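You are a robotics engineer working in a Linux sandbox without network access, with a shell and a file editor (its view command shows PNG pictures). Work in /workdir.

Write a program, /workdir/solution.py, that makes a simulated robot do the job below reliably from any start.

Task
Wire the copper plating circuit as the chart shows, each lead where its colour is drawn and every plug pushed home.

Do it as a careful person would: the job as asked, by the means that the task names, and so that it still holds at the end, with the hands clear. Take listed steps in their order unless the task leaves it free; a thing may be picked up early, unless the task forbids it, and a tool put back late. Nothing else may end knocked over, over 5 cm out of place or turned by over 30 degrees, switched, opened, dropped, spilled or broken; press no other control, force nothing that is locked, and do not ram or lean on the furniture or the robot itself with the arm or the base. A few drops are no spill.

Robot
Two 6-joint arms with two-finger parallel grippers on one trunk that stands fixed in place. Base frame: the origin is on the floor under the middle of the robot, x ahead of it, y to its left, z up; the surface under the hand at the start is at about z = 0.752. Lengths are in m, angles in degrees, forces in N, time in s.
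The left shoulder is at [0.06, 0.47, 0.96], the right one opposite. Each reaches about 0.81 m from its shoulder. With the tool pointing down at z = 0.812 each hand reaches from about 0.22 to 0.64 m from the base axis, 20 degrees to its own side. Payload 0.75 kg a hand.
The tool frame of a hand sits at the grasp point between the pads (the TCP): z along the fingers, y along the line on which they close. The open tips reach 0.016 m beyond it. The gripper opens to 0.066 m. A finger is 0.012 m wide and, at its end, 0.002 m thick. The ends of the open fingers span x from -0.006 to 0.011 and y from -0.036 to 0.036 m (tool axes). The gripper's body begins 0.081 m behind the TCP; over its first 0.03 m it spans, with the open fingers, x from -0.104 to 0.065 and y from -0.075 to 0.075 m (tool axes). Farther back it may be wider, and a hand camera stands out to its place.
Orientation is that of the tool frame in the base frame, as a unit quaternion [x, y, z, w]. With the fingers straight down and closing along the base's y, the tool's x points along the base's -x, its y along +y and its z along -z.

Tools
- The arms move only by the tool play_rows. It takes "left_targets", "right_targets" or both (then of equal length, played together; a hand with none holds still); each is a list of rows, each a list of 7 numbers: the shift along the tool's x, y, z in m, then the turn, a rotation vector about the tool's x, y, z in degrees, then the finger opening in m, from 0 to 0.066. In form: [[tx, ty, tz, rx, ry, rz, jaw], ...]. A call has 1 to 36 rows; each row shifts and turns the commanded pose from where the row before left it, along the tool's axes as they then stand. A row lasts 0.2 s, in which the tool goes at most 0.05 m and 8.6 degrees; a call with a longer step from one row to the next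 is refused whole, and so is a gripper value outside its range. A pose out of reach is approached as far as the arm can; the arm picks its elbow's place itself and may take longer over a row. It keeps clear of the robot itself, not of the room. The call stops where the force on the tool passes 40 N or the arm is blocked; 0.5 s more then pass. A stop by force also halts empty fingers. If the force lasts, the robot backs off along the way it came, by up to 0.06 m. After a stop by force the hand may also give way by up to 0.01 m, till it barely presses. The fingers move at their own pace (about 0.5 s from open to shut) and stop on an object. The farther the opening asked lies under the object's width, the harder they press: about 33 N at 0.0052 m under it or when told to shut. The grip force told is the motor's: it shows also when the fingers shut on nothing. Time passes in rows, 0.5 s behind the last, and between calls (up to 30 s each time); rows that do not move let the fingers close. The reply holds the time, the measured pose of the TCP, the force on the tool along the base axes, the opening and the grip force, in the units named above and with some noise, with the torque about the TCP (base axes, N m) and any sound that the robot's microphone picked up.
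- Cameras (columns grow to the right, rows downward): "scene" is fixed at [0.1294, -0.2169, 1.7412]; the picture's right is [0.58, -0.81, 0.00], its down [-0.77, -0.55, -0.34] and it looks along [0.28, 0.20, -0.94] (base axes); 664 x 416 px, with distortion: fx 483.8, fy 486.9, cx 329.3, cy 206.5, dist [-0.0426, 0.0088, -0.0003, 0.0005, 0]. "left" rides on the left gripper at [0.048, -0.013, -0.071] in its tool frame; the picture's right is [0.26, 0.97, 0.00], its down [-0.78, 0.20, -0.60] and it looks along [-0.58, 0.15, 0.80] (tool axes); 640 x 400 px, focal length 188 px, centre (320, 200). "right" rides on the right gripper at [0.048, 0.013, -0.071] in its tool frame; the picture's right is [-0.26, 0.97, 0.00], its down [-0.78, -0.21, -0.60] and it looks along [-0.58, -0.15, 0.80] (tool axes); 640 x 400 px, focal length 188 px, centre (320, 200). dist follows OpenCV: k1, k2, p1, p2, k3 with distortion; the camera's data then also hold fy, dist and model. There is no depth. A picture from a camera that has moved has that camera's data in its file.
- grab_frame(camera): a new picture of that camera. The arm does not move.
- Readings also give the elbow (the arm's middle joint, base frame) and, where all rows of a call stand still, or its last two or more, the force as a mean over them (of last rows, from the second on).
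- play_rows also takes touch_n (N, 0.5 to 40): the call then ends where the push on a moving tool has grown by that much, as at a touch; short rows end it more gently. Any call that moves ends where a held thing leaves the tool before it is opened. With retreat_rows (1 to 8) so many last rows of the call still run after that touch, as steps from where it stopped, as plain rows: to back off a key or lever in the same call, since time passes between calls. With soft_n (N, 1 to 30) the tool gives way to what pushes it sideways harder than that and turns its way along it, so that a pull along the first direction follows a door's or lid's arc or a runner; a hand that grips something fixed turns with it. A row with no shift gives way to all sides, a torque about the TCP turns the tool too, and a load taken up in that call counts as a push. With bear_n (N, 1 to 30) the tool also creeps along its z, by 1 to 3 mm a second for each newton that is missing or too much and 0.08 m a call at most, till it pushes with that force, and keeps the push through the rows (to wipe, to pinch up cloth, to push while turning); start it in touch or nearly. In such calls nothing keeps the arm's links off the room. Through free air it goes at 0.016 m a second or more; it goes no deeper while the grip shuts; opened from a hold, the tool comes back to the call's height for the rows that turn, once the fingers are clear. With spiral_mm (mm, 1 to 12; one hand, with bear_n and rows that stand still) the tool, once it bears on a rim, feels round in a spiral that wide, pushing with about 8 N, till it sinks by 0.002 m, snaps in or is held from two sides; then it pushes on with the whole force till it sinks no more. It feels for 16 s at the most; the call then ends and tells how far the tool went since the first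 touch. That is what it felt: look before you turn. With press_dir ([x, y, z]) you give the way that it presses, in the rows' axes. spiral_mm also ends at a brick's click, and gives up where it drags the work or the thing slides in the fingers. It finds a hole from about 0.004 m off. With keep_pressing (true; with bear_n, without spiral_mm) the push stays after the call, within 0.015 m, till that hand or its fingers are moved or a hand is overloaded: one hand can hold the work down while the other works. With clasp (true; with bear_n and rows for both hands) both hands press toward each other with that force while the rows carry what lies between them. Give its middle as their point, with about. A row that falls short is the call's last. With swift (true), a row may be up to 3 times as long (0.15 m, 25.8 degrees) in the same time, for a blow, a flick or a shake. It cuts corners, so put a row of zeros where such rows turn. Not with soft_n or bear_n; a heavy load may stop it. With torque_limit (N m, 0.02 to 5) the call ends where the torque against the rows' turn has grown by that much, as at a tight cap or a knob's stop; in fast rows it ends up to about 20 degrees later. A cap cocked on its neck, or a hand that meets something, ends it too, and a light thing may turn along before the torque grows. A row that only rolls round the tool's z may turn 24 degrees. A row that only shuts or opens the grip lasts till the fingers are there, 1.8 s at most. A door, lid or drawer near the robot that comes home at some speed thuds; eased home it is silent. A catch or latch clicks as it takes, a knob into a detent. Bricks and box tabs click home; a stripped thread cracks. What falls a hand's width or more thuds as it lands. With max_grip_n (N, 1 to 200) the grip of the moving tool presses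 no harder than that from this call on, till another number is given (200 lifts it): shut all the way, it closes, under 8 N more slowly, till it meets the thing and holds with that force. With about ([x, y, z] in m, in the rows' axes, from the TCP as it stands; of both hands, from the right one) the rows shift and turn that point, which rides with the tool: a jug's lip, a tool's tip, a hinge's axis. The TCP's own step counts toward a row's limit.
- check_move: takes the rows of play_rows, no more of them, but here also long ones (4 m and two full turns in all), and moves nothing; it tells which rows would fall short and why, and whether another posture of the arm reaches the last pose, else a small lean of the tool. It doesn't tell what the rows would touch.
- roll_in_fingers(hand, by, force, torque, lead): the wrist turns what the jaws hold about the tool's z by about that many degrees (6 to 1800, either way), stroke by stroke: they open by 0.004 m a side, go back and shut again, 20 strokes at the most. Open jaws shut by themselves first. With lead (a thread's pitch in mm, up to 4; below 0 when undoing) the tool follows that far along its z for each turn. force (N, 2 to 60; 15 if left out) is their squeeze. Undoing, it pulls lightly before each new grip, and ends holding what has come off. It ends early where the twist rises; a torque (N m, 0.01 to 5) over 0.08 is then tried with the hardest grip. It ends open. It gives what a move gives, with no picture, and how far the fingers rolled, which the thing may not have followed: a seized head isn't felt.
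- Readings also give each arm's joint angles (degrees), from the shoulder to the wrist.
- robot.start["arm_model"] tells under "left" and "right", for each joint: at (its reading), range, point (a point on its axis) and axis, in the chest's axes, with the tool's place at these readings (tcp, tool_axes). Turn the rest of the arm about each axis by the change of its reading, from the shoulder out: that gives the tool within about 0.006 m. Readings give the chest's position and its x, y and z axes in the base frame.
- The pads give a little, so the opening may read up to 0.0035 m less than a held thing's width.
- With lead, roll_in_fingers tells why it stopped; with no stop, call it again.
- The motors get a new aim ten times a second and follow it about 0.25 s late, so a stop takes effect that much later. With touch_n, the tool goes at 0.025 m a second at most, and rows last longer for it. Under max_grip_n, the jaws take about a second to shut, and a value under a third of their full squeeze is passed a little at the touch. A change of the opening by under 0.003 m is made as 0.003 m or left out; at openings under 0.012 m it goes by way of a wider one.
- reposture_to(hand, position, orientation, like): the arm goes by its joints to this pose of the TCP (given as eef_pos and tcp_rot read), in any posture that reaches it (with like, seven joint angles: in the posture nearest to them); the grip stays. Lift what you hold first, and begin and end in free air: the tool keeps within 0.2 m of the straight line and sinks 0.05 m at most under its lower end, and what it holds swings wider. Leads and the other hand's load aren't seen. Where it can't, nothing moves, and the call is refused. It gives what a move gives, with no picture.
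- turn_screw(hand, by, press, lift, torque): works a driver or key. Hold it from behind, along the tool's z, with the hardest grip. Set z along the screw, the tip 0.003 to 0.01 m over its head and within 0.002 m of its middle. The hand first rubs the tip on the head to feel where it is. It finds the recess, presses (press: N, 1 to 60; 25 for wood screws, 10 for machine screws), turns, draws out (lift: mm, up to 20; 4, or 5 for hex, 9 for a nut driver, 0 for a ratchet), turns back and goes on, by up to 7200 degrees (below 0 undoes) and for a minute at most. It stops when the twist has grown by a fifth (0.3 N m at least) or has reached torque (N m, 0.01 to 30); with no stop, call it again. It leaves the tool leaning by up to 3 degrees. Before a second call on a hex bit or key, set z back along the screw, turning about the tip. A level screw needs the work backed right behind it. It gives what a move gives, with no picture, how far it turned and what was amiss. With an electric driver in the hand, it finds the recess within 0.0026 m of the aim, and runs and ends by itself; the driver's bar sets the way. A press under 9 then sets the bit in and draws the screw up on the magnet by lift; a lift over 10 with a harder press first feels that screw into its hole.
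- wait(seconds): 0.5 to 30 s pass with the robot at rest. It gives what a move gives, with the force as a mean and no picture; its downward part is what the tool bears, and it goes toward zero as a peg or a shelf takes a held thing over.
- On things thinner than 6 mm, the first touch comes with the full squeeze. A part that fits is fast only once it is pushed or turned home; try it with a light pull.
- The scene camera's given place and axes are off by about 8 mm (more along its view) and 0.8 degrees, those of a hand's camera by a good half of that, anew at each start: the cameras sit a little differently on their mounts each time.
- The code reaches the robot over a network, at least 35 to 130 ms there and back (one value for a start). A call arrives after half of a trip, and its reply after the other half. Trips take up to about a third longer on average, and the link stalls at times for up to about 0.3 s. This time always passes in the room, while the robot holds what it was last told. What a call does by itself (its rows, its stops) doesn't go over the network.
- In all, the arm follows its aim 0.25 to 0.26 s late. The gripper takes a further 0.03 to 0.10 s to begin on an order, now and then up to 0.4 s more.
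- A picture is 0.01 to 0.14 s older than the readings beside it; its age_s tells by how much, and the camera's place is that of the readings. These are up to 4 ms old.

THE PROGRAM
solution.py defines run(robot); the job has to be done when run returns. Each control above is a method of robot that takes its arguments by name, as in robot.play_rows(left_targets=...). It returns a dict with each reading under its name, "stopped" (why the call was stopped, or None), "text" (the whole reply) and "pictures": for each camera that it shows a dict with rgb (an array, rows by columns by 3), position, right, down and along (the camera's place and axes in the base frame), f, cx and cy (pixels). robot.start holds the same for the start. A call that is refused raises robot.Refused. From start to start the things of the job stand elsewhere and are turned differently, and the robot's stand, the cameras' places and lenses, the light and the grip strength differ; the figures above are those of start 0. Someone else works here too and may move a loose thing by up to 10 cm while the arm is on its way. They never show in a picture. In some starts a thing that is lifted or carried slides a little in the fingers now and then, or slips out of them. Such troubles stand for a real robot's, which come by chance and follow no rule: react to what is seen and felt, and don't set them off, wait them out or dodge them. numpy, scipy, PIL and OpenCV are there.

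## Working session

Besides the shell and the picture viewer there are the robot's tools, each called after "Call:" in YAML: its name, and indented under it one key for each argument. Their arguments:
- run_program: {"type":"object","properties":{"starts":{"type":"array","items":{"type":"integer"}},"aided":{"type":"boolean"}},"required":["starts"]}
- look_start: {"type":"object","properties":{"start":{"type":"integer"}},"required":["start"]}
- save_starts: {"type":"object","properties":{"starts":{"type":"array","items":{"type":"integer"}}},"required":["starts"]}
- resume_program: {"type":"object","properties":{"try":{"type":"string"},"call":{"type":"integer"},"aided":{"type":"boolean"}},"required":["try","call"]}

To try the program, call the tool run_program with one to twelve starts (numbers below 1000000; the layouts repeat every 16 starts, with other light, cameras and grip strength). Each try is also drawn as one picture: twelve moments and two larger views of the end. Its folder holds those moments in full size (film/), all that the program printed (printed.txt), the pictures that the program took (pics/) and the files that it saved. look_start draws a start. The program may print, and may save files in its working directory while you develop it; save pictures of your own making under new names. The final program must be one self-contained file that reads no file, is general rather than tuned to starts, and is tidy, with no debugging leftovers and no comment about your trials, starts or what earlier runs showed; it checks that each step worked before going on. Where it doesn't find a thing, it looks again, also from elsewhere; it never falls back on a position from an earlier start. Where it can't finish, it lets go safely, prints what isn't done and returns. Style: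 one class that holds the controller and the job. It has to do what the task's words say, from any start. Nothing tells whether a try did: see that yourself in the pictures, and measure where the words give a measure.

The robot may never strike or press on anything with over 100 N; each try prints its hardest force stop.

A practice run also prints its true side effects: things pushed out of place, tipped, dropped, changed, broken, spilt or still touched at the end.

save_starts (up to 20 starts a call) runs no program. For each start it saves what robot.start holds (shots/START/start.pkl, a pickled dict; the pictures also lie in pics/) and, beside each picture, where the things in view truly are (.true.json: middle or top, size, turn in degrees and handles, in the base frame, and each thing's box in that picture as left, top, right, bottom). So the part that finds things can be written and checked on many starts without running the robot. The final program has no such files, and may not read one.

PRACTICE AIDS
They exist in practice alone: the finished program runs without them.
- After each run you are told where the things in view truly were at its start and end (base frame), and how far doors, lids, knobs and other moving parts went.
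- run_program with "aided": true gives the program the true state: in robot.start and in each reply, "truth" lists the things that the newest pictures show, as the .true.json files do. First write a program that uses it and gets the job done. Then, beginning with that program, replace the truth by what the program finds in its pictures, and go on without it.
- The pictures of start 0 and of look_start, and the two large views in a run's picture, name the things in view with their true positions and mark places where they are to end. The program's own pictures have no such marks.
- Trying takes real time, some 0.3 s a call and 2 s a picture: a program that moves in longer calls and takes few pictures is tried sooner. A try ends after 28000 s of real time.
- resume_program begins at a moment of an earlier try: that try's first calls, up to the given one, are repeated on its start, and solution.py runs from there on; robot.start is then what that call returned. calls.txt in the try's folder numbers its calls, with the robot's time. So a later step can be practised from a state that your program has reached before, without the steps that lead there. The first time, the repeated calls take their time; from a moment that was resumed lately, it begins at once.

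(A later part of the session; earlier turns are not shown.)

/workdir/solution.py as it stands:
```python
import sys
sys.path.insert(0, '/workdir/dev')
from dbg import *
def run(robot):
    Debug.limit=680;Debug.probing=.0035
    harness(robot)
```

```bash
cd /workdir; cat dev/src/a_geometry.py dev/src/b_vision.py
```

```text
"""Wires the copper plating circuit with the robot's two arms.

The job is planned in the board's frame: its origin lies on the table under the middle of the board, x points away from
the robot, y to the left and z up. Lengths are in metres, joint angles in degrees.
"""
from types import SimpleNamespace

import cv2
import numpy as np
from numpy.linalg import inv, norm
from scipy.ndimage import median_filter
from scipy.spatial.transform import Rotation

MM = 0.001
UP = np.array([0.0, 0.0, 1.0])

# The board and what is mounted on it: x from, x to, y from, y to, z from, z to.
BLOCKS = {name: np.reshape(span, (3, 2)).T * MM for name, span in dict(
    board=(-149.8, 149.8, -165.3, 165.3, 4.0, 13.6),
    supply=(24.9, 134.9, 15.9, 144.7, 13.6, 84.0),
    ammeter=(25.3, 134.6, -140.0, -25.4, 13.6, 58.0),
    lid=(-114.9, -39.2, 22.0, 138.3, 55.5, 76.9),
    tank=(-111.9, -42.2, 25.0, 135.3, 13.6, 55.5),
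    load=(-114.4, -39.7, -140.6, -25.2, 13.6, 49.0),
    dial=(79.4, 118.4, -127.8, -38.2, 58.0, 58.2)).items()}
# Their colours, top and sides.
PAINT = dict(table=((150, 153, 160),) * 2, board=((170, 128, 88), (110, 78, 50)), supply=((55, 88, 108), (36, 60, 74)),
             ammeter=((52, 52, 58), (28, 27, 29)), lid=((230, 233, 235), (160, 160, 160)), tank=((85, 100, 88),) * 2,
             load=((45, 112, 78), (26, 70, 46)), dial=((232, 235, 235),) * 2)
COLOURS = dict(red=(205, 55, 55), yellow=(225, 200, 60), blue=(60, 100, 210), black=(42, 42, 46))
SOCKETS = {name: np.array(place) * MM for name, place in {
    'supply -': (47.4, 110.2, 84.0), 'supply +': (47.4, 51.7, 84.0),
    'ammeter +': (47.4, -53.8, 58.0), 'ammeter -': (47.4, -111.9, 58.0),
    'cathode': (-92.8, 110.2, 76.9), 'anode': (-92.8, 51.7, 76.9),
    'load out': (-92.8, -53.8, 49.0), 'load in': (-92.8, -111.9, 49.0)}.items()}
SOCKET_COLOURS = dict(zip(SOCKETS, ('black', 'red', 'red', 'black', 'black', 'red', 'blue', 'yellow')))
SOCKET_RADIUS = 9.6 * MM
# The sockets that each lead joins, in the order of work, which leaves the hands the most room.
CHART = dict(red=('supply +', 'ammeter +'), yellow=('ammeter -', 'load in'), blue=('anode', 'load out'),
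             black=('supply -', 'cathode'))

# A plug's place is the middle of its body's front face; its axis points from there along the pin.
PIN, BODY, RADIUS = 17 * MM, 30 * MM, 6.5 * MM

SIDE = dict(left=1, right=-1)
UPPER_ARM, FOREARM, HAND = np.array([0.0596, 0.0, 0.3]), 0.3, 0.1998
JOINT_LOW = np.array([-170, -95, 18, -165, 12, -168])
JOINT_HIGH = np.array([170, 65, 160, 165, 121, 168])
WIDE = 0.066
# Corners of a finger in the tool frame, with y counted from its pad.
FINGER = {name: np.array(place) * MM for name, place in dict(
    A=(8.5, 0.7, 16.3), B=(-1.2, 0.2, 14.7), C=(-25.6, 6.8, -53.5), M=(18.8, 25.2, -36.6), F=(19.3, 5.6, -40),
    N=(24.3, 27.6, -43.7), O=(22.2, 26.8, -57.7), Q=(25.4, 6.3, -46.8), G=(21.8, 7.7, -58), H=(18.6, 7.7, -59.5),
    I=(18.5, 26.8, -59.3), J=(18, 7.9, -71.5), K=(18.2, 27, -71.3), P=(-18.7, 7.8, -60), R=(-18.7, 7.8, -90)).items()}


# ---------------------------------------------------------------- poses and kinematics

def unit(v):
    return v / (norm(v, axis=-1, keepdims=True) + 1e-12)


def pose(rotation, position):
    frame = np.eye(4)
    frame[:3, :3], frame[:3, 3] = rotation, position
    return frame


def apply(frame, points):
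    return np.asarray(points) @ frame[:3, :3].T + frame[:3, 3]


def shifted(frame, by):
    return pose(frame[:3, :3], frame[:3, 3] + by)


def twist(v):
    return pose(Rotation.from_rotvec(v[3:]).as_matrix(), v[:3])


def untwist(frame):
    return np.r_[frame[:3, 3], Rotation.from_matrix(frame[:3, :3]).as_rotvec()]


def turn(axis, degrees):
    c, s = np.cos(np.radians(degrees)), np.sin(np.radians(degrees))
    return np.array({'x': [[1, 0, 0], [0, c, -s], [0, s, c]], 'y': [[c, 0, s], [0, 1, 0], [-s, 0, c]],
                     'z': [[c, -s, 0], [s, c, 0], [0, 0, 1]]}[axis])


def pointing(yaw, pitch):
    """The tool pointing down, then tilted away from the robot by pitch and turned about the vertical by yaw."""
    return turn('z', yaw) @ turn('y', 180 - pitch)


def shoulder(hand):
    return np.array([0.06, 0.47 * SIDE[hand], 0.96])


def forward(hand, q):
    """The tool's pose in the base frame at the joint angles q."""
    upper = turn('z', q[0]) @ turn('y', q[1])
    fore = upper @ turn('y', q[2])
    tool = fore @ turn('z', q[3]) @ turn('y', q[4]) @ turn('z', q[5])
    return pose(tool, shoulder(hand) + upper @ UPPER_ARM + FOREARM * fore[:, 2] + HAND * tool[:, 2])


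def inverse(hand, tool):
    """The elbow-up joint angles for a tool pose in the base frame; out of reach the arm is stretched toward it."""
    wrist = tool[:3, 3] - HAND * tool[:3, 2] - shoulder(hand)
    upper, bend = norm(UPPER_ARM), np.arctan2(UPPER_ARM[0], UPPER_ARM[2])
    elbow = np.arccos(np.clip((wrist @ wrist - upper ** 2 - FOREARM ** 2) / (2 * upper * FOREARM), -1, 1))
    lift = np.arctan2(norm(wrist[:2]), wrist[2]) - np.arctan2(FOREARM * np.sin(elbow), upper + FOREARM * np.cos(elbow))
    q = np.degrees([np.arctan2(wrist[1], wrist[0]), lift - bend, elbow + bend])
    m = (turn('z', q[0]) @ turn('y', q[1] + q[2])).T @ tool[:3, :3]
    return np.r_[q, np.degrees([np.arctan2(m[1, 2], m[0, 2]), np.arccos(np.clip(m[2, 2], -1, 1)),
                                np.arctan2(m[2, 1], -m[2, 0])])]


def joint_margin(q):
    return min((q - JOINT_LOW).min(), (JOINT_HIGH - q).min())


def nominal_mount(hand):
    s = SIDE[hand]
    axes = np.array([[0.2563 * s, 0.9666, 0], [-0.7760, 0.2058 * s, -0.5962], [-0.5763, 0.1528 * s, 0.8028]]).T
    return pose(Rotation.from_matrix(axes).as_matrix(), [0.048, -0.0126 * s, -0.0712])


def finger_points(names, width, side):
    return (np.array([FINGER[name] for name in names]) + [0, width / 2, 0]) * [1, side, 1]


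# ---------------------------------------------------------------- pictures and edge fitting

# Brightness, red against green, yellow against blue.
OPPONENT = np.array([[0.35, 0.35, 0.35], [1.0, -1.0, 0.0], [0.5, 0.5, -1.0]], np.float32)


def blurred(image, sigma):
    return cv2.GaussianBlur(image, (0, 0), sigma).reshape(image.shape)


def make_view(picture):
    """A hand camera's picture, ready for fitting and darkened if it glares; `free` marks what shows the room."""
    rgb = picture['rgb'].astype(np.float32)
    glare = int((rgb.min(2) > 250).mean() > 0.25)
    rgb = 255 * (rgb / 255) ** (1 + 1.7 * glare)
    free = np.zeros(rgb.shape[:2], np.uint8)
    free[3:-3, 3:-3] = 1
    return SimpleNamespace(rgb=rgb, image=blurred(rgb @ OPPONENT.T, 0.6), free=free, glare=glare, f=picture['f'],
                           centre=np.array([picture['cx'], picture['cy']]) - 0.5, camera=np.eye(4))


def project(view, camera, points):
    local = (points - camera[:3, 3]) @ camera[:3, :3]
    return local[..., :2] / np.maximum(local[..., 2:], 2 * MM) * view.f + view.centre


def project_many(view, camera, twists, points):
    """The points as seen from the camera after each of the twists."""
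    local = (points - camera[:3, 3]) @ camera[:3, :3]
    local = (local[None] - twists[:, None, :3]) @ Rotation.from_rotvec(twists[:, 3:]).as_matrix()
    return project(view, np.eye(4), local)


def project_edges(view, camera, points, tangents):
    """Pixels and unit normals of edge points."""
    pixels = project(view, camera, points)
    return pixels, unit(project(view, camera, points + tangents * 1e-4) - pixels)[:, ::-1] * [1, -1]


def rays(view, camera, pixels):
    return np.concatenate([(pixels - view.centre) / view.f, np.ones(pixels.shape[:-1] + (1,))], -1) @ camera[:3, :3].T


def sample(image, pixels, mode=cv2.INTER_LINEAR):
    flat = np.clip(pixels, -50, 2000).astype(np.float32).reshape(-1, 2)
    grid = np.concatenate([flat, np.zeros((1024 - len(flat) % 1024, 2), np.float32)]).reshape(-1, 1024, 2)
    values = cv2.remap(image, grid, None, mode).reshape((-1,) + image.shape[2:])
    return values[:len(flat)].reshape(pixels.shape[:-1] + image.shape[2:])


def is_free(view, pixels):
    return sample(view.free, pixels, cv2.INTER_NEAREST) > 0


def mask_fingers(view, mount, width, margin=3):
    hidden = np.zeros_like(view.free)
    for side in (-1, 1):
        for part in ('ABCPHFM', 'FMNOQGHI', 'HIJKPR'):
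            corners = np.clip(project(view, mount, finger_points(part, width, side)), -3000, 3000)
            cv2.fillConvexPoly(hidden, cv2.convexHull(np.round(corners).astype(np.int32)), 1)
    hidden[-40:] = 1
    view.free[cv2.dilate(hidden, np.ones((2 * margin + 1,) * 2, np.uint8)) > 0] = 0


def edge_response(step, contrast):
    """How strongly a step in colour agrees with the expected one."""
    return np.maximum((step * unit(contrast)).sum(-1), 0) ** 3 / ((step * step).sum(-1) + 1e-6)


def find_edges(view, image, pixels, normals, contrast, reach):
    """Offset along each normal to the best nearby edge, and a weight that is zero where there is none."""
    offsets = np.arange(-reach - 1.5, reach + 1.51, 0.5)
    line = pixels[:, None] + normals[:, None] * offsets[:, None]
    beside = 0.7 * normals[:, None, ::-1] * [1, -1]
    profile = (sample(image, line + beside) + sample(image, line - beside)) / 2
    response = edge_response(profile[:, 4:] - profile[:, :-4], contrast[:, None]) * is_free(view, line[:, 2:-2])
    before, here, after, offsets = response[:, :-2], response[:, 1:-1], response[:, 2:], offsets[3:-3]
    strength = here / (here + 0.15 * norm(contrast, axis=1)[:, None] + 3)
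    strength *= (here >= before) & (here > after) & (before > 0) & (after > 0) & (strength > 0.3)
    best = np.arange(len(pixels)), (strength * np.exp(-0.5 * (offsets / reach) ** 2)).argmax(1)
    vertex = (after[best] - before[best]) / np.maximum(2 * here[best] - before[best] - after[best], 1e-6)
    return offsets[best[1]] + 0.25 * np.clip(vertex, -1, 1), strength[best]


def align(parts, v, reaches, noise):
    """Fits parameters v, which have a standard normal prior, so that outlines lie on edges.

    Each part is (view, image, outline, contrast), where outline(v) gives pixels and normals. Returns v, how well each
    point sits on an edge, and the covariance of v.
    """
    steps = np.eye(len(v)) * 1e-3
    for reach in reaches:
        found = []
        for view, image, outline, contrast in parts:
            pixels, normals = outline(v)
            slopes = np.stack([((outline(v + step)[0] - pixels) * normals).sum(1) * 1e3 for step in steps], 1)
            found.append((*find_edges(view, image, pixels, normals, contrast, reach), slopes))
        offsets, strength, slopes = map(np.concatenate, zip(*found))
        change, scale = np.zeros(len(v)), max(reach / 3, 0.5)
        for _ in range(4):
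            weights = strength / (1 + ((offsets - slopes @ change) / scale) ** 2) ** 2 / (2 * noise * scale) ** 2
            covariance = inv(slopes.T @ (slopes * weights[:, None]) + np.eye(len(v)))
            change = covariance @ (slopes.T @ (weights * offsets) - v)
        v = v + change
    return v, strength * np.exp(-0.5 * ((offsets - slopes @ change) / 0.7) ** 2), covariance


def search(view, image, pixels_of, normals, contrast, size):
    """A few distinct starting values for align, from a random search that narrows as the picture sharpens."""
    random = np.random.default_rng(0)
    trials = np.r_[np.zeros((1, size)), random.normal(size=(1500, size))]
    for blur, scatter in ((5, 0.35), (3.5, 0.2), (2, 0)):
        soft, pixels = blurred(image, 0.7 * blur), pixels_of(trials)
        response = edge_response(sample(soft, pixels + normals * blur) - sample(soft, pixels - normals * blur), contrast)
        score = np.where(is_free(view, pixels), response / (response + 0.3 * norm(contrast, axis=1) + 3), 0.2).mean(1)
        trials = trials[np.argsort(0.002 * (trials ** 2).sum(1) - score)]
        if scatter:
            trials = np.r_[trials[:25], np.repeat(trials[:25], 20, 0) + random.normal(size=(500, size)) * scatter]
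    starts = []
    for v in trials[:60]:
        if len(starts) < 4 and all(norm(v - other) > 0.7 for other in starts):
            starts.append(v)
    return starts


def fit_mount(view, hand, width):
    """The camera's true place on the hand, from the outline of the fingers: pose, its spread and the fit's quality."""
    points, tangents = [], []
    for side in (-1, 1):
        for edge, first, last, count in (('MA', 0.3, 0.93, 14), ('AB', 0.3, 0.7, 4), ('BC', 0.06, 0.93, 30)):
            a, b = finger_points(edge, width, side)
            points += [a + (b - a) * share for share in np.linspace(first, last, count)]
            tangents += [unit(a - b) * side] * count
    points, tangents, contrast = np.array(points), np.array(tangents), np.full((len(points), 1), 100.0)
    mount, spread, image = nominal_mount(hand), np.diag([0.005] * 3 + [0.006] * 3), view.image[..., :1].copy()
    part = (view, image, lambda v: project_edges(view, mount @ twist(spread @ v), points, tangents), contrast)
    starts = search(view, image, lambda trials: project_many(view, mount, trials @ spread.T, points),
                    part[2](np.zeros(6))[1], contrast, 6)
    v, fit, covariance = max((align([part], v, (6, 4, 3, 2, 2), 1.0) for v in starts), key=lambda f: f[1].sum())
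    return mount @ twist(spread @ v), spread @ np.linalg.cholesky(covariance), fit.mean()


# ---------------------------------------------------------------- the board in a picture

def cast(eye, directions):
    """Depth and colour of the bare board and table along rays."""
    directions = np.where(np.abs(directions) < 1e-9, 1e-9, directions)
    depth = np.where(directions[:, 2] < 0, -eye[2] / directions[:, 2], 9.0)
    colour = np.tile(np.array(PAINT['table'][0], float), (len(directions), 1))
    for name, block in BLOCKS.items():
        crossings = (block[:, None] - eye) / directions
        near = crossings.min(0)
        entry = near.max(1)
        hit = (entry < crossings.max(0).min(1)) & (entry > 0) & (entry < depth)
        depth[hit] = entry[hit]
        colour[hit] = np.where(near[hit].argmax(1)[:, None] == 2, *PAINT[name])
    points = eye + directions * depth[:, None]
    for name, place in SOCKETS.items():
        colour[norm(points - place, axis=1) < SOCKET_RADIUS] = COLOURS[SOCKET_COLOURS[name]]
    return depth, colour


def board_edges():
    """Points and tangents along the edges of the blocks and round the sockets."""
    points, tangents = [], []
    for name, (low, high) in BLOCKS.items():
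        corners = [(low[0], low[1]), (high[0], low[1]), (high[0], high[1]), (low[0], high[1])]
        for a, b in zip(corners, corners[1:] + corners[:1]) if name != 'tank' else ():
            lines = [((*a, high[2]), (*b, high[2]), 5 * MM)]
            if name != 'dial':
                lines += [((*a, low[2]), (*b, low[2]), 10 * MM), ((*a, low[2]), (*a, high[2]), 7 * MM)]
            for first, last, gap in lines:
                span = np.subtract(last, first)
                count = int(norm(span) / gap)
                points += [first + span * share for share in (np.arange(count) + 1) / (count + 1)]
                tangents += [unit(span)] * count
    for place in SOCKETS.values():
        for angle in np.arange(32) * np.pi / 16:
            points.append(place + SOCKET_RADIUS * np.array([np.cos(angle), np.sin(angle), 0]))
            tangents.append([-np.sin(angle), np.cos(angle), 0])
    return np.array(points), np.array(tangents)


EDGE_POINTS, EDGE_TANGENTS = board_edges()


def visible_edges(view, camera):
    """The board's edge points that this camera should see, with the step in colour across each."""
    pixels, normals = project_edges(view, camera, EDGE_POINTS, EDGE_TANGENTS)
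    eye = camera[:3, 3]
    depth = (EDGE_POINTS - eye) @ camera[:3, 2]
    seen = np.flatnonzero((depth > 0.02) & is_free(view, pixels))
    seen = seen[np.sort(np.unique(np.round(pixels[seen] / 2.5), axis=0, return_index=True)[1])]
    seen = seen[cast(eye, rays(view, camera, pixels[seen]))[0] > depth[seen] - 2 * MM]
    a, b, c, d = (cast(eye, rays(view, camera, pixels[seen] + normals[seen] * by))[1] for by in (-1.5, -0.3, 0.3, 1.5))
    contrast = (c - b) @ OPPONENT.T
    clear = (norm(contrast, axis=1) > 22) & (a == b).all(1) & (c == d).all(1)
    return EDGE_POINTS[seen[clear]], EDGE_TANGENTS[seen[clear]], contrast[clear]


def fit_board(view, camera, spread):
    """Corrects a camera pose, whose twist has the given spread, by the board's edges; None if too few are in view."""
    points, tangents, contrast = visible_edges(view, camera)
    if len(points) < 60:
        return None
    some = slice(None, None, len(points) // 220 + 1)
    starts = search(view, view.image, lambda trials: project_many(view, camera, 1.3 * trials @ spread.T, points[some]),
                    project_edges(view, camera, points[some], tangents[some])[1], contrast[some], 6)
    fits = []
    for v in [np.zeros(6)] + [1.3 * start for start in starts]:
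        for reaches in ((7, 5, 4), (3, 2, 2)):
            points, tangents, contrast = visible_edges(view, camera @ twist(spread @ v))
            if len(points) < 60:
                break
            part = (view, view.image,
                    lambda u: project_edges(view, camera @ twist(spread @ u), points, tangents), contrast)
            v, fit, covariance = align([part], v, reaches, 1.5)
        else:
            fits.append(SimpleNamespace(twist=spread @ v, covariance=spread @ covariance @ spread.T, quality=fit.mean(),
                                        count=len(fit), surprise=v @ v, score=fit.sum() - 0.2 * len(fit) - v @ v))
    return max(fits, key=lambda f: f.score, default=None)


def find_rings(view, socket):
    """The middle, in a socket's plane, of the rings that are seen round its hole; the socket's place if none are."""
    angles, radii = np.arange(32) * np.pi / 16, np.r_[1.2:4.3:0.4, 8.2:11.1:0.4] * MM
    rings, middle = radii[:, None, None] * np.c_[np.cos(angles), np.sin(angles), 0 * angles], socket
    for reach, step in ((7, 0.5), (0.6, 0.1)):
        middles = middle + np.mgrid[-reach:reach + 0.01:step, -reach:reach + 0.01:step, :1].reshape(3, -1).T * MM
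        profiles = sample(view.image, project(view, view.camera, middles[:, None, None] + rings))
        steps = np.delete(profiles[:, 2:] - profiles[:, :-2], [6, 7], 1)
        scores = ((steps / (norm(steps, axis=3, keepdims=True) + 15)).mean(2) ** 2).sum(2).mean(1)
        middle = middles[scores.argmax()]
    return middle if scores.max() > 0.05 else socket
```

```bash
cd /workdir; cat dev/src/c_plugs.py dev/src/d_plan.py; cat dev/sm.sh; cat dev/head_full.py dev/head_t26.py
```

```text
# ---------------------------------------------------------------- plugs in a picture

LYING_SPREAD = np.array([4 * MM, 3 * MM, 1.5 * MM, 0.2, 0.02, 0.15])
HELD_SPREAD = np.array([3 * MM, 1 * MM, 2.5 * MM, 0.15, 0.06, 0.03])
STANDING_SPREAD = np.array([2.5 * MM, 1 * MM, 1 * MM, 0.2, 0.03, 0.03])


def table_colour(view):
    pixels = np.mgrid[:400:5, :640:5][::-1].reshape(2, -1).T.astype(float)
    pixels = pixels[is_free(view, pixels)]
    eye, directions = view.camera[:3, 3], rays(view, view.camera, pixels)
    depth, colour = cast(eye, directions)
    x, y, _ = (eye + directions * depth[:, None]).T
    bare = (colour == PAINT['table'][0]).all(1) & (np.abs(x) < 0.22) & (np.abs(y) < 0.42)
    if bare.sum() < 150:
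        return np.full(3, np.percentile(sample(view.rgb, pixels).mean(1), 75))
    return np.percentile(sample(view.rgb, pixels[bare]), 60, axis=0)


def colour_maps(view, colour):
    """Where a lead's colour is, a map that steps by one or more at its rim, and an image in which it is bright."""
    r, g, b = np.moveaxis(blurred(view.rgb, 0.6) / np.float32(view.light), -1, 0)
    if colour == 'black':
        brightest, darkest = np.maximum(np.maximum(r, g), b), np.minimum(np.minimum(r, g), b)
        darkness = -np.log(brightest + 0.05)
        return (brightest < 0.64) & (brightest - darkest < 0.09), darkness / 0.35, 110 * darkness[..., None]
    share, image = {'red': ((r - np.maximum(g, b)) / (r + 0.1) - 0.4, r - 1.3 * g),
                    'yellow': ((np.minimum(r, g) - b - 0.8 * np.abs(r - g)) / (g + 0.1) - 0.2, (r + g) / 2 - 1.4 * b),
                    'blue': ((b - np.maximum(r, g)) / (b + 0.1) - 0.28, b - (r + g) / 2)}[colour]
    return share > 0, np.clip(0.5 + share / 0.2, 0, 1), 150 * image[..., None]


# Pairs of points, along and across a plug, that lie just inside and just outside of its flanks, shoulders and tail.
PLUG_STEPS = np.array([[(s, side * t), (beyond, side * u)] for side in (-1, 1) for s, t, beyond, u in (
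    *((s, 4.8, s, 8.6) for s in (-3, -10, -17, -24)), (-2, 4.6, 2.5, 4.6), (-2, 3.5, 3, 3.5), (-26, 4.8, -33, 6),
    (-35, 0, -35, 5.5), (-41, 0, -41, 5))]) * MM


def plug_pixels(view, places, axes, points):
    """Where points that are given along and across plugs appear, when the plugs are seen from the side."""
    sideways = unit(np.cross(axes, view.camera[:3, 3] - places))
    return project(view, view.camera, places[..., None, :] + points[:, :1] * axes[..., None, :]
                   + points[:, 1:] * sideways[..., None, :])


def plug_likeness(view, rim, places, axes):
    """How much of their outline plugs at these poses show: 1 at the most, and less for what is hidden."""
    inner, outer = (plug_pixels(view, places, axes, PLUG_STEPS[:, i]) for i in (0, 1))
    steps = np.clip(sample(rim, inner) - sample(rim, outer), -0.5, 1)
    return np.where(is_free(view, inner) & is_free(view, outer), steps, 0.3).mean(-1)


def pin_gleam(view, plug):
    """By how much the pin is brighter than what lies beside it."""
    points = np.mgrid[3:14.1:1, -4.2:4.3:0.7].reshape(2, -1).T * MM
    strip = np.log(sample(view.rgb, plug_pixels(view, plug.place, plug.axis, points)).mean(-1) + 8).reshape(12, 13).mean(0)
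    return max(strip[i] - max(strip[:i].min(), strip[i + 1:].min()) for i in range(3, 10))


def turned_part(sides, *rings):
    angles = np.arange(sides) * 2 * np.pi / sides
    return np.array([(along, radius * np.cos(a), radius * np.sin(a)) for along, radius in rings for a in angles]) * 1.015 * MM


# Corners of a plug's hexagonal body, of its strain relief and of its pin, in the plug's frame.
PLUG_PARTS = dict(body=turned_part(6, (0, 6.9), (-28, 6.9), (-30, 5.0)), tail=turned_part(16, (-29, 3.9), (-40, 2.3)),
                  pin=turned_part(16, (-1, 2.0), (14.5, 2.0), (17, 1.0)))


def plug_outline(view, frame, names):
    """Points and tangents, in the plug's frame, on the outline that the named parts of a plug have in a view."""
    camera = inv(frame) @ view.camera
    corners = {name: project(view, camera, part).astype(np.float32) for name, part in PLUG_PARTS.items()}
    hulls = {name: cv2.convexHull(corners[name], returnPoints=False)[:, 0] for name in corners}
    points, tangents = [], []
    for name in names:
        hull, part = hulls[name], PLUG_PARTS[name]
        for a, b in zip(hull, np.roll(hull, -1)):
            count = round(norm(corners[name][a] - corners[name][b]) / (2.5 if norm(part[a] - part[b]) > 7 * MM else 1.2))
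            for share in (np.arange(count) + 0.5) / max(count, 1):
                point = part[a] + (part[b] - part[a]) * share
                pixel = tuple(project(view, camera, point))
                if point[0] > -39.5 * MM and all(cv2.pointPolygonTest(corners[other][hulls[other]], pixel, True) < -0.7
                                                 for other in hulls if other != name):
                    points.append(point)
                    tangents.append(unit(part[a] - part[b]))
    return np.reshape(points, (-1, 3)), np.reshape(tangents, (-1, 3))


def pin_image(view):
    """An image in which narrow, upright things such as a held plug's pin are bright."""
    rgb = blurred(view.rgb[40:220, 240:400], 0.5)
    contrast = norm(rgb - median_filter(rgb, size=(1, 21, 1)), axis=2)
    image = np.zeros(view.free.shape + (1,), np.float32)
    image[40:220, 240:400, 0] = cv2.GaussianBlur(120 * contrast / (contrast + 25), (0, 0), 0.9, sigmaY=0.3)
    return image


def fit_plug(views, colour, frame, spread, pin=None):
    """Refines a plug's pose in one or more views; the spread is that of a twist about the middle of its body."""
    middle = pose(np.eye(3), [-BODY / 2, 0, 0])

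    def placed(v):
        return frame @ middle @ twist(spread * v) @ inv(middle)

    def part(view, image, names, v):
        points, tangents = plug_outline(view, placed(v), names)
        return (view, image, lambda u: project_edges(view, inv(placed(u)) @ view.camera, points, tangents),
                np.full((len(points), 1), 90.0))

    images, v = [colour_maps(view, colour)[2] for view in views], np.zeros(6)
    for reach in ((5, 3), (2, 2)):
        parts = [part(view, image, ('body', 'tail'), v) for view, image in zip(views, images)]
        parts += [part(views[0], pin, ('pin',), v)] * len(views) if pin is not None else []
        v, fit, _ = align(parts, v, reach, 0.6)
    shown = np.concatenate([is_free(view, outline(v)[0]) for view, _, outline, _ in parts])
    frame = placed(v)
    return SimpleNamespace(colour=colour, frame=frame, place=frame[:3, 3], axis=frame[:3, 0], shown=shown.mean(),
                           quality=fit.sum() / max(shown.sum(), 8))


def plug_frame(place, axis, side=None):
    """A plug's frame: x along the pin, y toward `side`, or level if that is left out."""
    side = np.cross(axis, UP) if side is None else side
    across = unit(side - axis * (axis @ side))
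    return pose(np.array([axis, across, np.cross(axis, across)]).T, place)


def fit_held(views, colour, frame):
    """A held plug's pose in the tool frame, from views whose camera poses are given in that frame."""
    pin = np.median([pin_image(view) for view in views], 0).astype(np.float32)
    return max((fit_plug(views, colour, frame @ pose(turn('x', roll), np.zeros(3)), HELD_SPREAD, pin=pin)
                for roll in (0, 15, 30, 45)), key=lambda plug: plug.quality)


def slid_frames(view, colour, frame):
    """The likeliest places for a plug that has slid or pivoted in the fingers."""
    grid = np.mgrid[-14:18.1:1, -6:6.1:2, -30:31:5, -1:1.1:1].reshape(4, -1).T
    axes = Rotation.from_rotvec(np.radians(grid[:, 2:3]) * SIDEWAYS).apply(frame[:3, 0])
    places = (frame[:3, 3] + (axes - frame[:3, 0]) * BODY / 2 + grid[:, :1] * MM * axes + grid[:, 1:2] * MM * frame[:3, 2]
              + grid[:, 3:] * MM * SIDEWAYS)
    score = plug_likeness(view, colour_maps(view, colour)[1], places, axes) - 0.002 * np.abs(grid @ np.diag([1, 2, 0.3, 2])).sum(1)
    chosen = []
    for i in np.argsort(-score)[:300]:
        if len(chosen) < 4 and all(norm((grid[i] - grid[j])[:3] / [3, 3, 8]) > 1 for j in chosen):
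            chosen.append(i)
    return [plug_frame(places[i], axes[i], SIDEWAYS) for i in chosen]


def fit_standing(view, colour, socket):
    """The plug that stands in a socket; its gap is how far its body is above the socket."""
    plug = max((fit_plug([view], colour, plug_frame(socket + gap * MM * UP, -UP, turn('z', roll)[1]), STANDING_SPREAD)
                for gap in (0, 4, 8, 12) for roll in (0, 30)), key=lambda plug: plug.quality)
    plug.gap, plug.sure = plug.place[2] - socket[2], plug.quality > 0.3
    return plug


def fit_lying(view, colour, place, axis):
    plug = fit_plug([view], colour, plug_frame(place, axis), LYING_SPREAD)
    plug.likeness, plug.pin = plug_likeness(view, colour_maps(view, colour)[1], plug.place, plug.axis), pin_gleam(view, plug)
    plug.sure = plug.likeness + plug.quality + 0.2 * (plug.pin > 0.1) > (1.5 if colour == 'black' else 1.3)
    return plug


def find_plugs(view, colour):
    """The plugs of one colour that lie in this view, on the table or on the board, the likeliest first."""
    member, rim, _ = colour_maps(view, colour)
    member = cv2.morphologyEx(np.uint8(member), cv2.MORPH_CLOSE, np.ones((1 + 6 * view.glare,) * 2))
    thickness = cv2.distanceTransform(member * view.free, cv2.DIST_L2, 3)
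    rows, columns = np.nonzero((thickness >= 1.3) & (thickness < 25))
    eye, directions = view.camera[:3, 3], rays(view, view.camera, np.c_[columns, rows].astype(float))
    floor = eye[2] + directions[:, 2] * cast(eye, directions)[0]
    depth = (floor + RADIUS - eye[2]) / np.minimum(directions[:, 2], -1e-3)
    middles, radius = eye + directions * depth[:, None], thickness[rows, columns] * depth / view.f
    level = np.abs(floor[:, None] - [0, *(block[1, 2] for block in BLOCKS.values())]).min(1) < 0.1 * MM
    middles = middles[level & (radius > 3 * MM) & (radius < 14 * MM) & (norm(middles - eye, axis=1) < 0.42)
                      & (np.abs(middles[:, :2] - [-0.04, 0]) < [0.22, 0.47]).all(1)]
    middles = middles[np.unique(np.round(middles / (1.5 * MM)), axis=0, return_index=True)[1]]
    angles = np.radians(np.arange(0, 360, 10))
    axes = np.c_[np.cos(angles), np.sin(angles), 0 * angles]
    likeness = np.array([plug_likeness(view, rim, middles + axis * BODY / 2, axis) for axis in axes]).T
    plugs = []
    while len(plugs) < 7 and likeness.size and likeness.max() > 0.45:
        i, j = np.unravel_index(likeness.argmax(), likeness.shape)
        plug = fit_lying(view, colour, middles[i] + axes[j] * BODY / 2, axes[j])
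        plugs.append(plug)
        gap = middles - middles[i]
        near = (np.abs(gap @ axes[j]) < BODY * 0.6) & (norm(np.cross(gap, axes[j]), axis=1) < 9 * MM)
        likeness[near[:, None] & (plug.sure | (axes @ axes[j] > 0))] = 0
    return [plug for plug in plugs if plug.sure]


def grown(mask, by):
    return cv2.dilate(mask.astype(np.uint8), cv2.getStructuringElement(cv2.MORPH_ELLIPSE, (2 * by + 1,) * 2)) > 0


def cord_mask(view, colour, width, brightness):
    """The pixels that may show a cord of this colour; a black one has less than that width and brightness."""
    if colour != 'black':
        return colour_maps(view, colour)[1] > 0.05
    rgb = blurred(view.rgb, 0.6) / np.float32(view.light)
    narrow = cv2.morphologyEx(rgb.max(2), cv2.MORPH_BLACKHAT, np.ones((width, width)))
    return (narrow > 0.2) & (np.ptp(rgb, axis=2) < 0.09) & (rgb.max(2) < brightness)


def cord_at_pin(view, frame, colours, standing):
    """Whether a cord of these colours crosses the pin of a plug at this frame, where the body could pinch it."""
    unknown = np.ones_like(view.free)
    for name, place in SOCKETS.items():
        corners = place + box_points((-10, -10, 0), (10, 10, 42 * (name in standing)))
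        if apply(inv(view.camera), corners)[:, 2].min() > 0.02:
            cv2.fillConvexPoly(unknown, cv2.convexHull(np.int32(project(view, view.camera, corners))), 0)
    lanes = [(along, side * across) for side in (-1, 1) for across in (3.5, 5, 6.5, 8) for along in np.arange(6, 36) / 2]
    pixels = plug_pixels(view, frame[:3, 3], frame[:3, 0], np.array(lanes) * MM).reshape(8, -1, 2)
    cords = [np.float32(cord_mask(view, colour, 11, 0.64) * unknown) for colour in colours]
    crossed = [sample(cv2.morphologyEx(cord, cv2.MORPH_OPEN, np.ones((3, 3))), pixels).sum(1) > 1 for cord in cords]
    return any(hits[0] and hits[4] and hits.sum() >= 5 for hits in crossed)


def lead_mask(view, colour):
    """The pixels in which a lead of this colour lies on the table."""
    member = cord_mask(view, colour, 7, 1) & (view.free > 0)
    rows, columns = np.nonzero(member)
    eye, directions = view.camera[:3, 3], rays(view, view.camera, np.c_[columns, rows].astype(float))
    x, y, z = (eye + directions * cast(eye, directions)[0][:, None]).T
    member[rows, columns] = (z < 0.1 * MM) & (np.abs(x - 0.04) < 0.24) & (np.abs(np.abs(y) - 0.275) < 0.1)
    return member


def touching(view, colour, others):
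    """In how many pixels other leads lie against this one."""
    return sum((grown(lead_mask(view, colour), 4) & lead_mask(view, other)).sum() for other in others)


def clutter(view, ignored, frames, along, across):
    """The share of the table round plugs at these frames that is hidden or covered, but for the ignored pixels."""
    light, *tint = view.light @ OPPONENT.T
    covered = (np.abs(view.image[..., 0] / light - 0.95) > 0.42) | (norm(view.image[..., 1:] - tint, axis=2) > 25)
    patch = np.mgrid[along[0]:along[1]:2, -across:across + 1:2, 0:1].reshape(3, -1).T * MM
    pixels = project(view, view.camera, np.array([apply(frame, patch) for frame in frames]) * [1, 1, 0] + 2 * MM * UP)
    return np.where(is_free(view, pixels), sample(np.float32(covered & ~grown(ignored, 2)), pixels), 0.1).mean(1)


def plug_mask(view, plug):
    """The pixels of a lying plug and the first bit of its cord."""
    corners = plug_pixels(view, plug.place, plug.axis, np.array([(18, -7), (18, 7), (-100, 10), (-100, -10)]) * MM)
    return cv2.fillConvexPoly(np.zeros_like(view.free), np.round(corners).astype(np.int32), 1) > 0


# ---------------------------------------------------------------- room for the hand

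GRIP_POINT, GRIP_BACK = np.array([2.0, 0.0, 11.5]) * MM, 17 * MM
SIDEWAYS = np.array([0.0, 1.0, 0.0])
BEST_ANGLE, MOST_ANGLE = 53, 66
# The angles and rolls at which a lying plug may be taken, each after its cost, the best first.
LEANS = sorted((angle + 2 * abs(roll), (angle, roll))
               for angle in range(BEST_ANGLE, 94, 4) for roll in range(-24, 25, 12))
PICK_JAW, RELEASE_JAW, CLOSE_JAW, HELD_WIDTH = 0.034, 0.028, 0.023, 0.0123
# The hand keeps out of the chart behind the board and of the equipment to the right of the leads.
KEEP_OUT = np.array([[(0.19, -0.33, 0), (1, 0.33, 0.06)], [(0.22, -0.33, 0), (1, 0.33, 0.3)],
                     [(-0.17, -1, 0), (0.25, -0.405, 0.045)], [(-0.17, -1, 0), (0.25, -0.44, 0.08)]])
# The front and the top of the robot's trunk, in the base frame.
TRUNK = np.array([0.17, 0.838])


def box_points(low, high):
    """Points on the faces of a box that is given in millimetres."""
    lines = [np.linspace(a, b, int((b - a) / 13) + 2) for a, b in zip(low, high)]
    points = np.stack(np.meshgrid(*lines), -1).reshape(-1, 3)
    return points[((points == low) | (points == high)).any(1)] * MM


HAND_POINTS = np.concatenate([box_points((-19, -75, -101), (19, 75, -71)), box_points((-104, -22, -135), (-30, 22, -96)),
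                              box_points((-30, -30, -230), (30, 30, -101))])
CAMERA_POINTS = box_points((30, -24, -92), (65, 0, -66))


def hand_points(hand, width):
    edges = [finger_points(edge, width, side) for side in (-1, 1) for edge in ('AM', 'BC', 'AF', 'CI', 'MN', 'NK', 'CP')]
    fingers = [a + (b - a) * share for a, b in edges for share in (0.25, 0.5, 0.75, 1)]
    return np.concatenate([HAND_POINTS, CAMERA_POINTS * [1, SIDE[hand], 1], fingers])


def clearance(points, standing):
    """The least distance from the points to the board, the plugs that stand in the given sockets and the table."""
    plugs = [SOCKETS[name] + np.array([(-7, -7, 0), (7, 7, 48)]) * MM for name in standing]
    boxes = np.array([*BLOCKS.values(), *KEEP_OUT, *plugs])
    gaps = np.maximum(boxes[:, 0] - points[:, None], points[:, None] - boxes[:, 1])
    return min((norm(np.maximum(gaps, 0), axis=2) + np.minimum(gaps.max(2), 0)).min(), points[:, 2].min())


def grip_frame(angle):
    """A plug's frame in the tool frame, when its pin stands at this angle to the fingers."""
    axis = turn('y', angle) @ UP
    return plug_frame(GRIP_POINT + axis * GRIP_BACK, axis, SIDEWAYS)


def grasp(frame, angle, roll=0):
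    """The tool pose that takes a lying plug at this angle, with the hand rolled sideways about the plug."""
    rolled = plug_frame(frame[:3, 3], frame[:3, 0]) @ pose(turn('x', roll), np.zeros(3))
    return shifted(rolled @ inv(grip_frame(angle)), (0.5 + abs(roll) / 7) * MM * UP)


def pivoted(frame, degrees):
    """A held plug's frame after it has turned between the pads."""
    return pose(turn('y', degrees), GRIP_POINT) @ shifted(frame, -GRIP_POINT)


def grip_angle(frame):
    return np.degrees(np.arctan2(frame[0, 0], frame[2, 0]))


def upright_frame(place, yaw):
    return plug_frame(place, -UP, turn('z', yaw) @ SIDEWAYS)


def is_firm(frame, leeway=0):
    """Whether a plug at this frame has enough of its body between the pads to be pushed."""
    along, _, across = apply(inv(frame), GRIP_POINT)
    return abs(along + GRIP_BACK) < 8 * MM + leeway and abs(across) < 6 * MM + leeway
# short story of a run
grep "CHECKP\|lead: \| arm: \|\* landing\|\* lean.*[24])\|\* held\|pecked\|\* standing\|snap\|stopped\|heard\|Error\|reach" /workdir/runs/$1/log.txt | python3 -c "
import sys,re
out=''
for l in sys.stdin:
    l=l.rstrip()
    if 'CHECKP' in l: out+='\n'+l[11:]+':'
    elif '* held' in l: m=re.search(r'ang ([\d.-]+).*q ([\d.]+) (SLID)?',l);out+=' h%.0f/%s%s'%(float(m[1]),m[2][1:],('!SLID' if m[3] else '')+('!CORD' if 'CORD' in l else ''))
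    elif 'pecked' in l: out+=' p%.0f'%float(re.findall(r'-?\d+\.\d*',l)[2])
    elif '* standing' in l: m=re.search(r' q ([\d.]+).*gap (.*)',l);out+=' s%s/%s'%(m[2],m[1][1:])
    elif 'snap' in l: out+=' SNAP(%s %.0fN)'%(l.split()[0],float(re.search(r'F \[.*?, .*?, (.*?)\]',l)[1]))
    elif l.startswith('#'): out+=' {'+l.split()[0]+' '+re.sub(r'.* w [\d.]+ [\d.-]+','',l).strip()[:150]+'}'
    else: out+=' <'+l[:90]+'>'
print(out)"
import sys
sys.path.insert(0, '/workdir/dev')
from dbg import *
def run(robot):
    harness(robot)
import sys
sys.path.insert(0, '/workdir/dev')
from dbg import *
def go(c):
    arm=midway(c,'019_start150',245)
    c.stand_in(arm,'load out');c.push_in(arm,'load out')
def run(robot):
    harness(robot,('019_start150',266),go)
```

```bash
cd /workdir; cp -r dev/src dev/src_033; cat dev/ed.py; grep -l spiral dev/*.py runs/*/solution.py 2>/dev/null | head; ls runs | tail -8; ls runs/033_start168 | head -40; nproc
```

```text
def sub(path,*pairs):
    s=open(path).read()
    for a,b in pairs:
        assert s.count(a)==1,(s.count(a),a)
        s=s.replace(a,b)
    open(path,'w').write(s)
runs/005_start5/solution.py
028_start168
028_start169
028_start177
028_start178
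033_start168
033_start169
033_start170
033_start171
calls.txt
film
film.png
hist.pkl
log.txt
pics
printed.txt
solution.py
state_103.pkl
state_176.pkl
state_214.pkl
state_255.pkl
state_294.pkl
state_338.pkl
state_395.pkl
state_451.pkl
state_6.pkl
state_63.pkl
views.pkl
2
```

```bash
cd /workdir; grep -h "\* sighted\|\* pecked" runs/033_start170/log.txt | head -60; sh dev/sm.sh 033_start170; sh dev/sm.sh 033_start171
```

```text
  * sighted False [-1.8  0.5  1.1]
  * pecked [-5.2  0.1  0.8]
  * sighted True [-1.4  0.2  0.7]
  * pecked [-1.   0.2 -4.8]
  * sighted False [-1.5  0.7  0.9]
  * pecked [ 3.3 -1.3  0.1]
  * sighted True [-0.6  0.8  0.2]
  * pecked [-0.2  0.9 -4.1]
  * sighted False [-1.4  0.6  1.4]
  * pecked [-1.9 -4.6  1.7]
  * sighted True [-0.7  0.5  1. ]
  * pecked [-0.3  0.2 -4.1]
  * sighted False [-1.3  0.3  0.8]
  * pecked [ 1.6 -1.8  0.2]
  * sighted True [-0.2  0.3  0. ]
  * pecked [ 0.4  0.1 -5. ]
  * sighted False [-1.1  0.9  0.7]
  * pecked [-2.  -3.2  0.5]
  * sighted True [-0.9  0.5  0.5]
  * pecked [-1.3  0.9 -4.1]
  * sighted False [-0.9  0.7  1.8]
  * pecked [ 3.4 -2.1  1.3]
  * sighted True [-0.1  0.4  1.3]
  * pecked [-0.2  0.2 -4.3]
  * sighted False [-1.4 -1.3  1.3]
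  * pecked [-2.8  2.2  0.3]
  * sighted True [-0.9 -1.5  0.5]
  * pecked [-1.4 -1.1 -5. ]
  * sighted False [-0.4 -0.6  1.4]
  * pecked [ 1.6 -3.   1. ]
  * sighted True [ 0.6 -0.6  0.9]
  * pecked [-0.   0.4  0.6]
  * sighted True [ 0.7 -0.3  0.5]
  * pecked [ 1.9  0.8 -0.3]
  * sighted True [ 3.  -0.2 -0.3]
  * pecked [ 1.7 -0.7 -0.4]
  * sighted True [ 2.6 -0.4 -0.5]
  * pecked [ 3.2 -0.4 -4.8]
  * sighted False [-0.5 -1.   1.2]
  * pecked [-5.3  2.2 -0.1]
  * sighted True [ 1.6 -1.1 -0.1]
  * pecked [ 2.3 -2.5 -0.3]
  * sighted True [ 2.  -1.2 -0.4]
  * pecked [ 3.3 -3.  -0.4]
  * sighted True [ 1.9 -1.2 -0.4]
  * pecked [ 1.7 -1.4 -4.2]

red 6: h58/.61 <  * landing [-90. 220.   0.]> h59/.45 h59/.53 h59/.55 p1 h58/.52 p-5 s8.0/.64
red 47: s8.9/.68 s8.3/.68 h55/.47 h55/.53 h55/.52 h55/.52 p0 h55/.47 p-4 SNAP(#79 12N) s0.5/.60
red 83: h78/.70 h52/.70!SLID h53/.53 h53/.57 h53/.59 p2 h53/.48 p-4 SNAP(#130 14N) s1.5/.60
yellow 134: h54/.57 <  * landing [-100. -220.    0.]> h54/.53 h55/.50 h54/.49 p0 h53/.41 p-5 SNAP(#173 22N) s0.9/.62
yellow 177: h65/.53 h65/.34 h66/.38 h66/.47 p0 h66/.54 p-4 SNAP(#210 21N) s2.7/.56
blue 214: h56/.57 <  * landing [-70. 250.   0.]> h54/.45 h54/.46 h54/.47 p1 h54/.43 p-4 SNAP(#260 25N) s1.1/.47
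blue 264: h84/.59!SLID <blue lead: the fingers did not get the plug>
blue 287: h71/.53 h49/.61!SLID h51/.58 h50/.56 h50/.55 p0 h50/.42 p-5 SNAP(#336 14N) s1.7/.54
black 340: h55/.64 h55/.68 h56/.67 h57/.65 p1 h56/.68 p1 h56/.66 p-0 h54/.68 p-0 h52/.64 p-5 SNAP(#410 15N) s-0.7/.76
black 414: h70/.61 h52/.62 h54/.59 h54/.60 h53/.56 p-0 h54/.50 p-0 h52/.54 p-0 h52/.54 p-4 SNAP(#484 18N) s-1.3/.68

red 6: h53/.69 <  * landing [-70. 250.   0.]> h56/.59 h57/.60 h57/.61 p2 h57/.53 p-4 SNAP(#47 11N) s1.2/.63
red 51: <red lead: the fingers did not get the plug>
red 66: h53/.65 h54/.58 h54/.54 h53/.54 p0 h53/.60 p-5 SNAP(#102 13N) s0.7/.64
yellow 106: h55/.50 <  * landing [ -70. -310.    0.]> h53/.59 h53/.60 h52/.56 p1 h53/.53 p-5 SNAP(#152 15N) s0.9/.66
yellow 156: h53/.65 h55/.63 h56/.66 h56/.67 p-1 h56/.59 p-6 SNAP(#189 17N) s0.7/.63
blue 193: h54/.60 h54/.55 h54/.50 h55/.50 p0 h56/.47 p-5 s8.2/.60
blue 233: s8.8/.63 s7.7/.59 h52/.51 h53/.47 h53/.46 h57/.43 p-1 h54/.39 p-0 h54/.43 p-6 SNAP(#268 12N) s1.9/.48
blue 272: h57/.62 h60/.54 h60/.53 h60/.53 p0 h58/.44 p-4 SNAP(#310 16N) s1.0/.57
black 314: h55/.70 h56/.67 h55/.70 h55/.71 p0 h56/.67 p-5 SNAP(#357 18N) s0.5/.78
black 361: h72/.73 h53/.71 h56/.62 h57/.57 h57/.56 p0 h56/.57 p-5 SNAP(#405 16N) s-0.2/.70
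```

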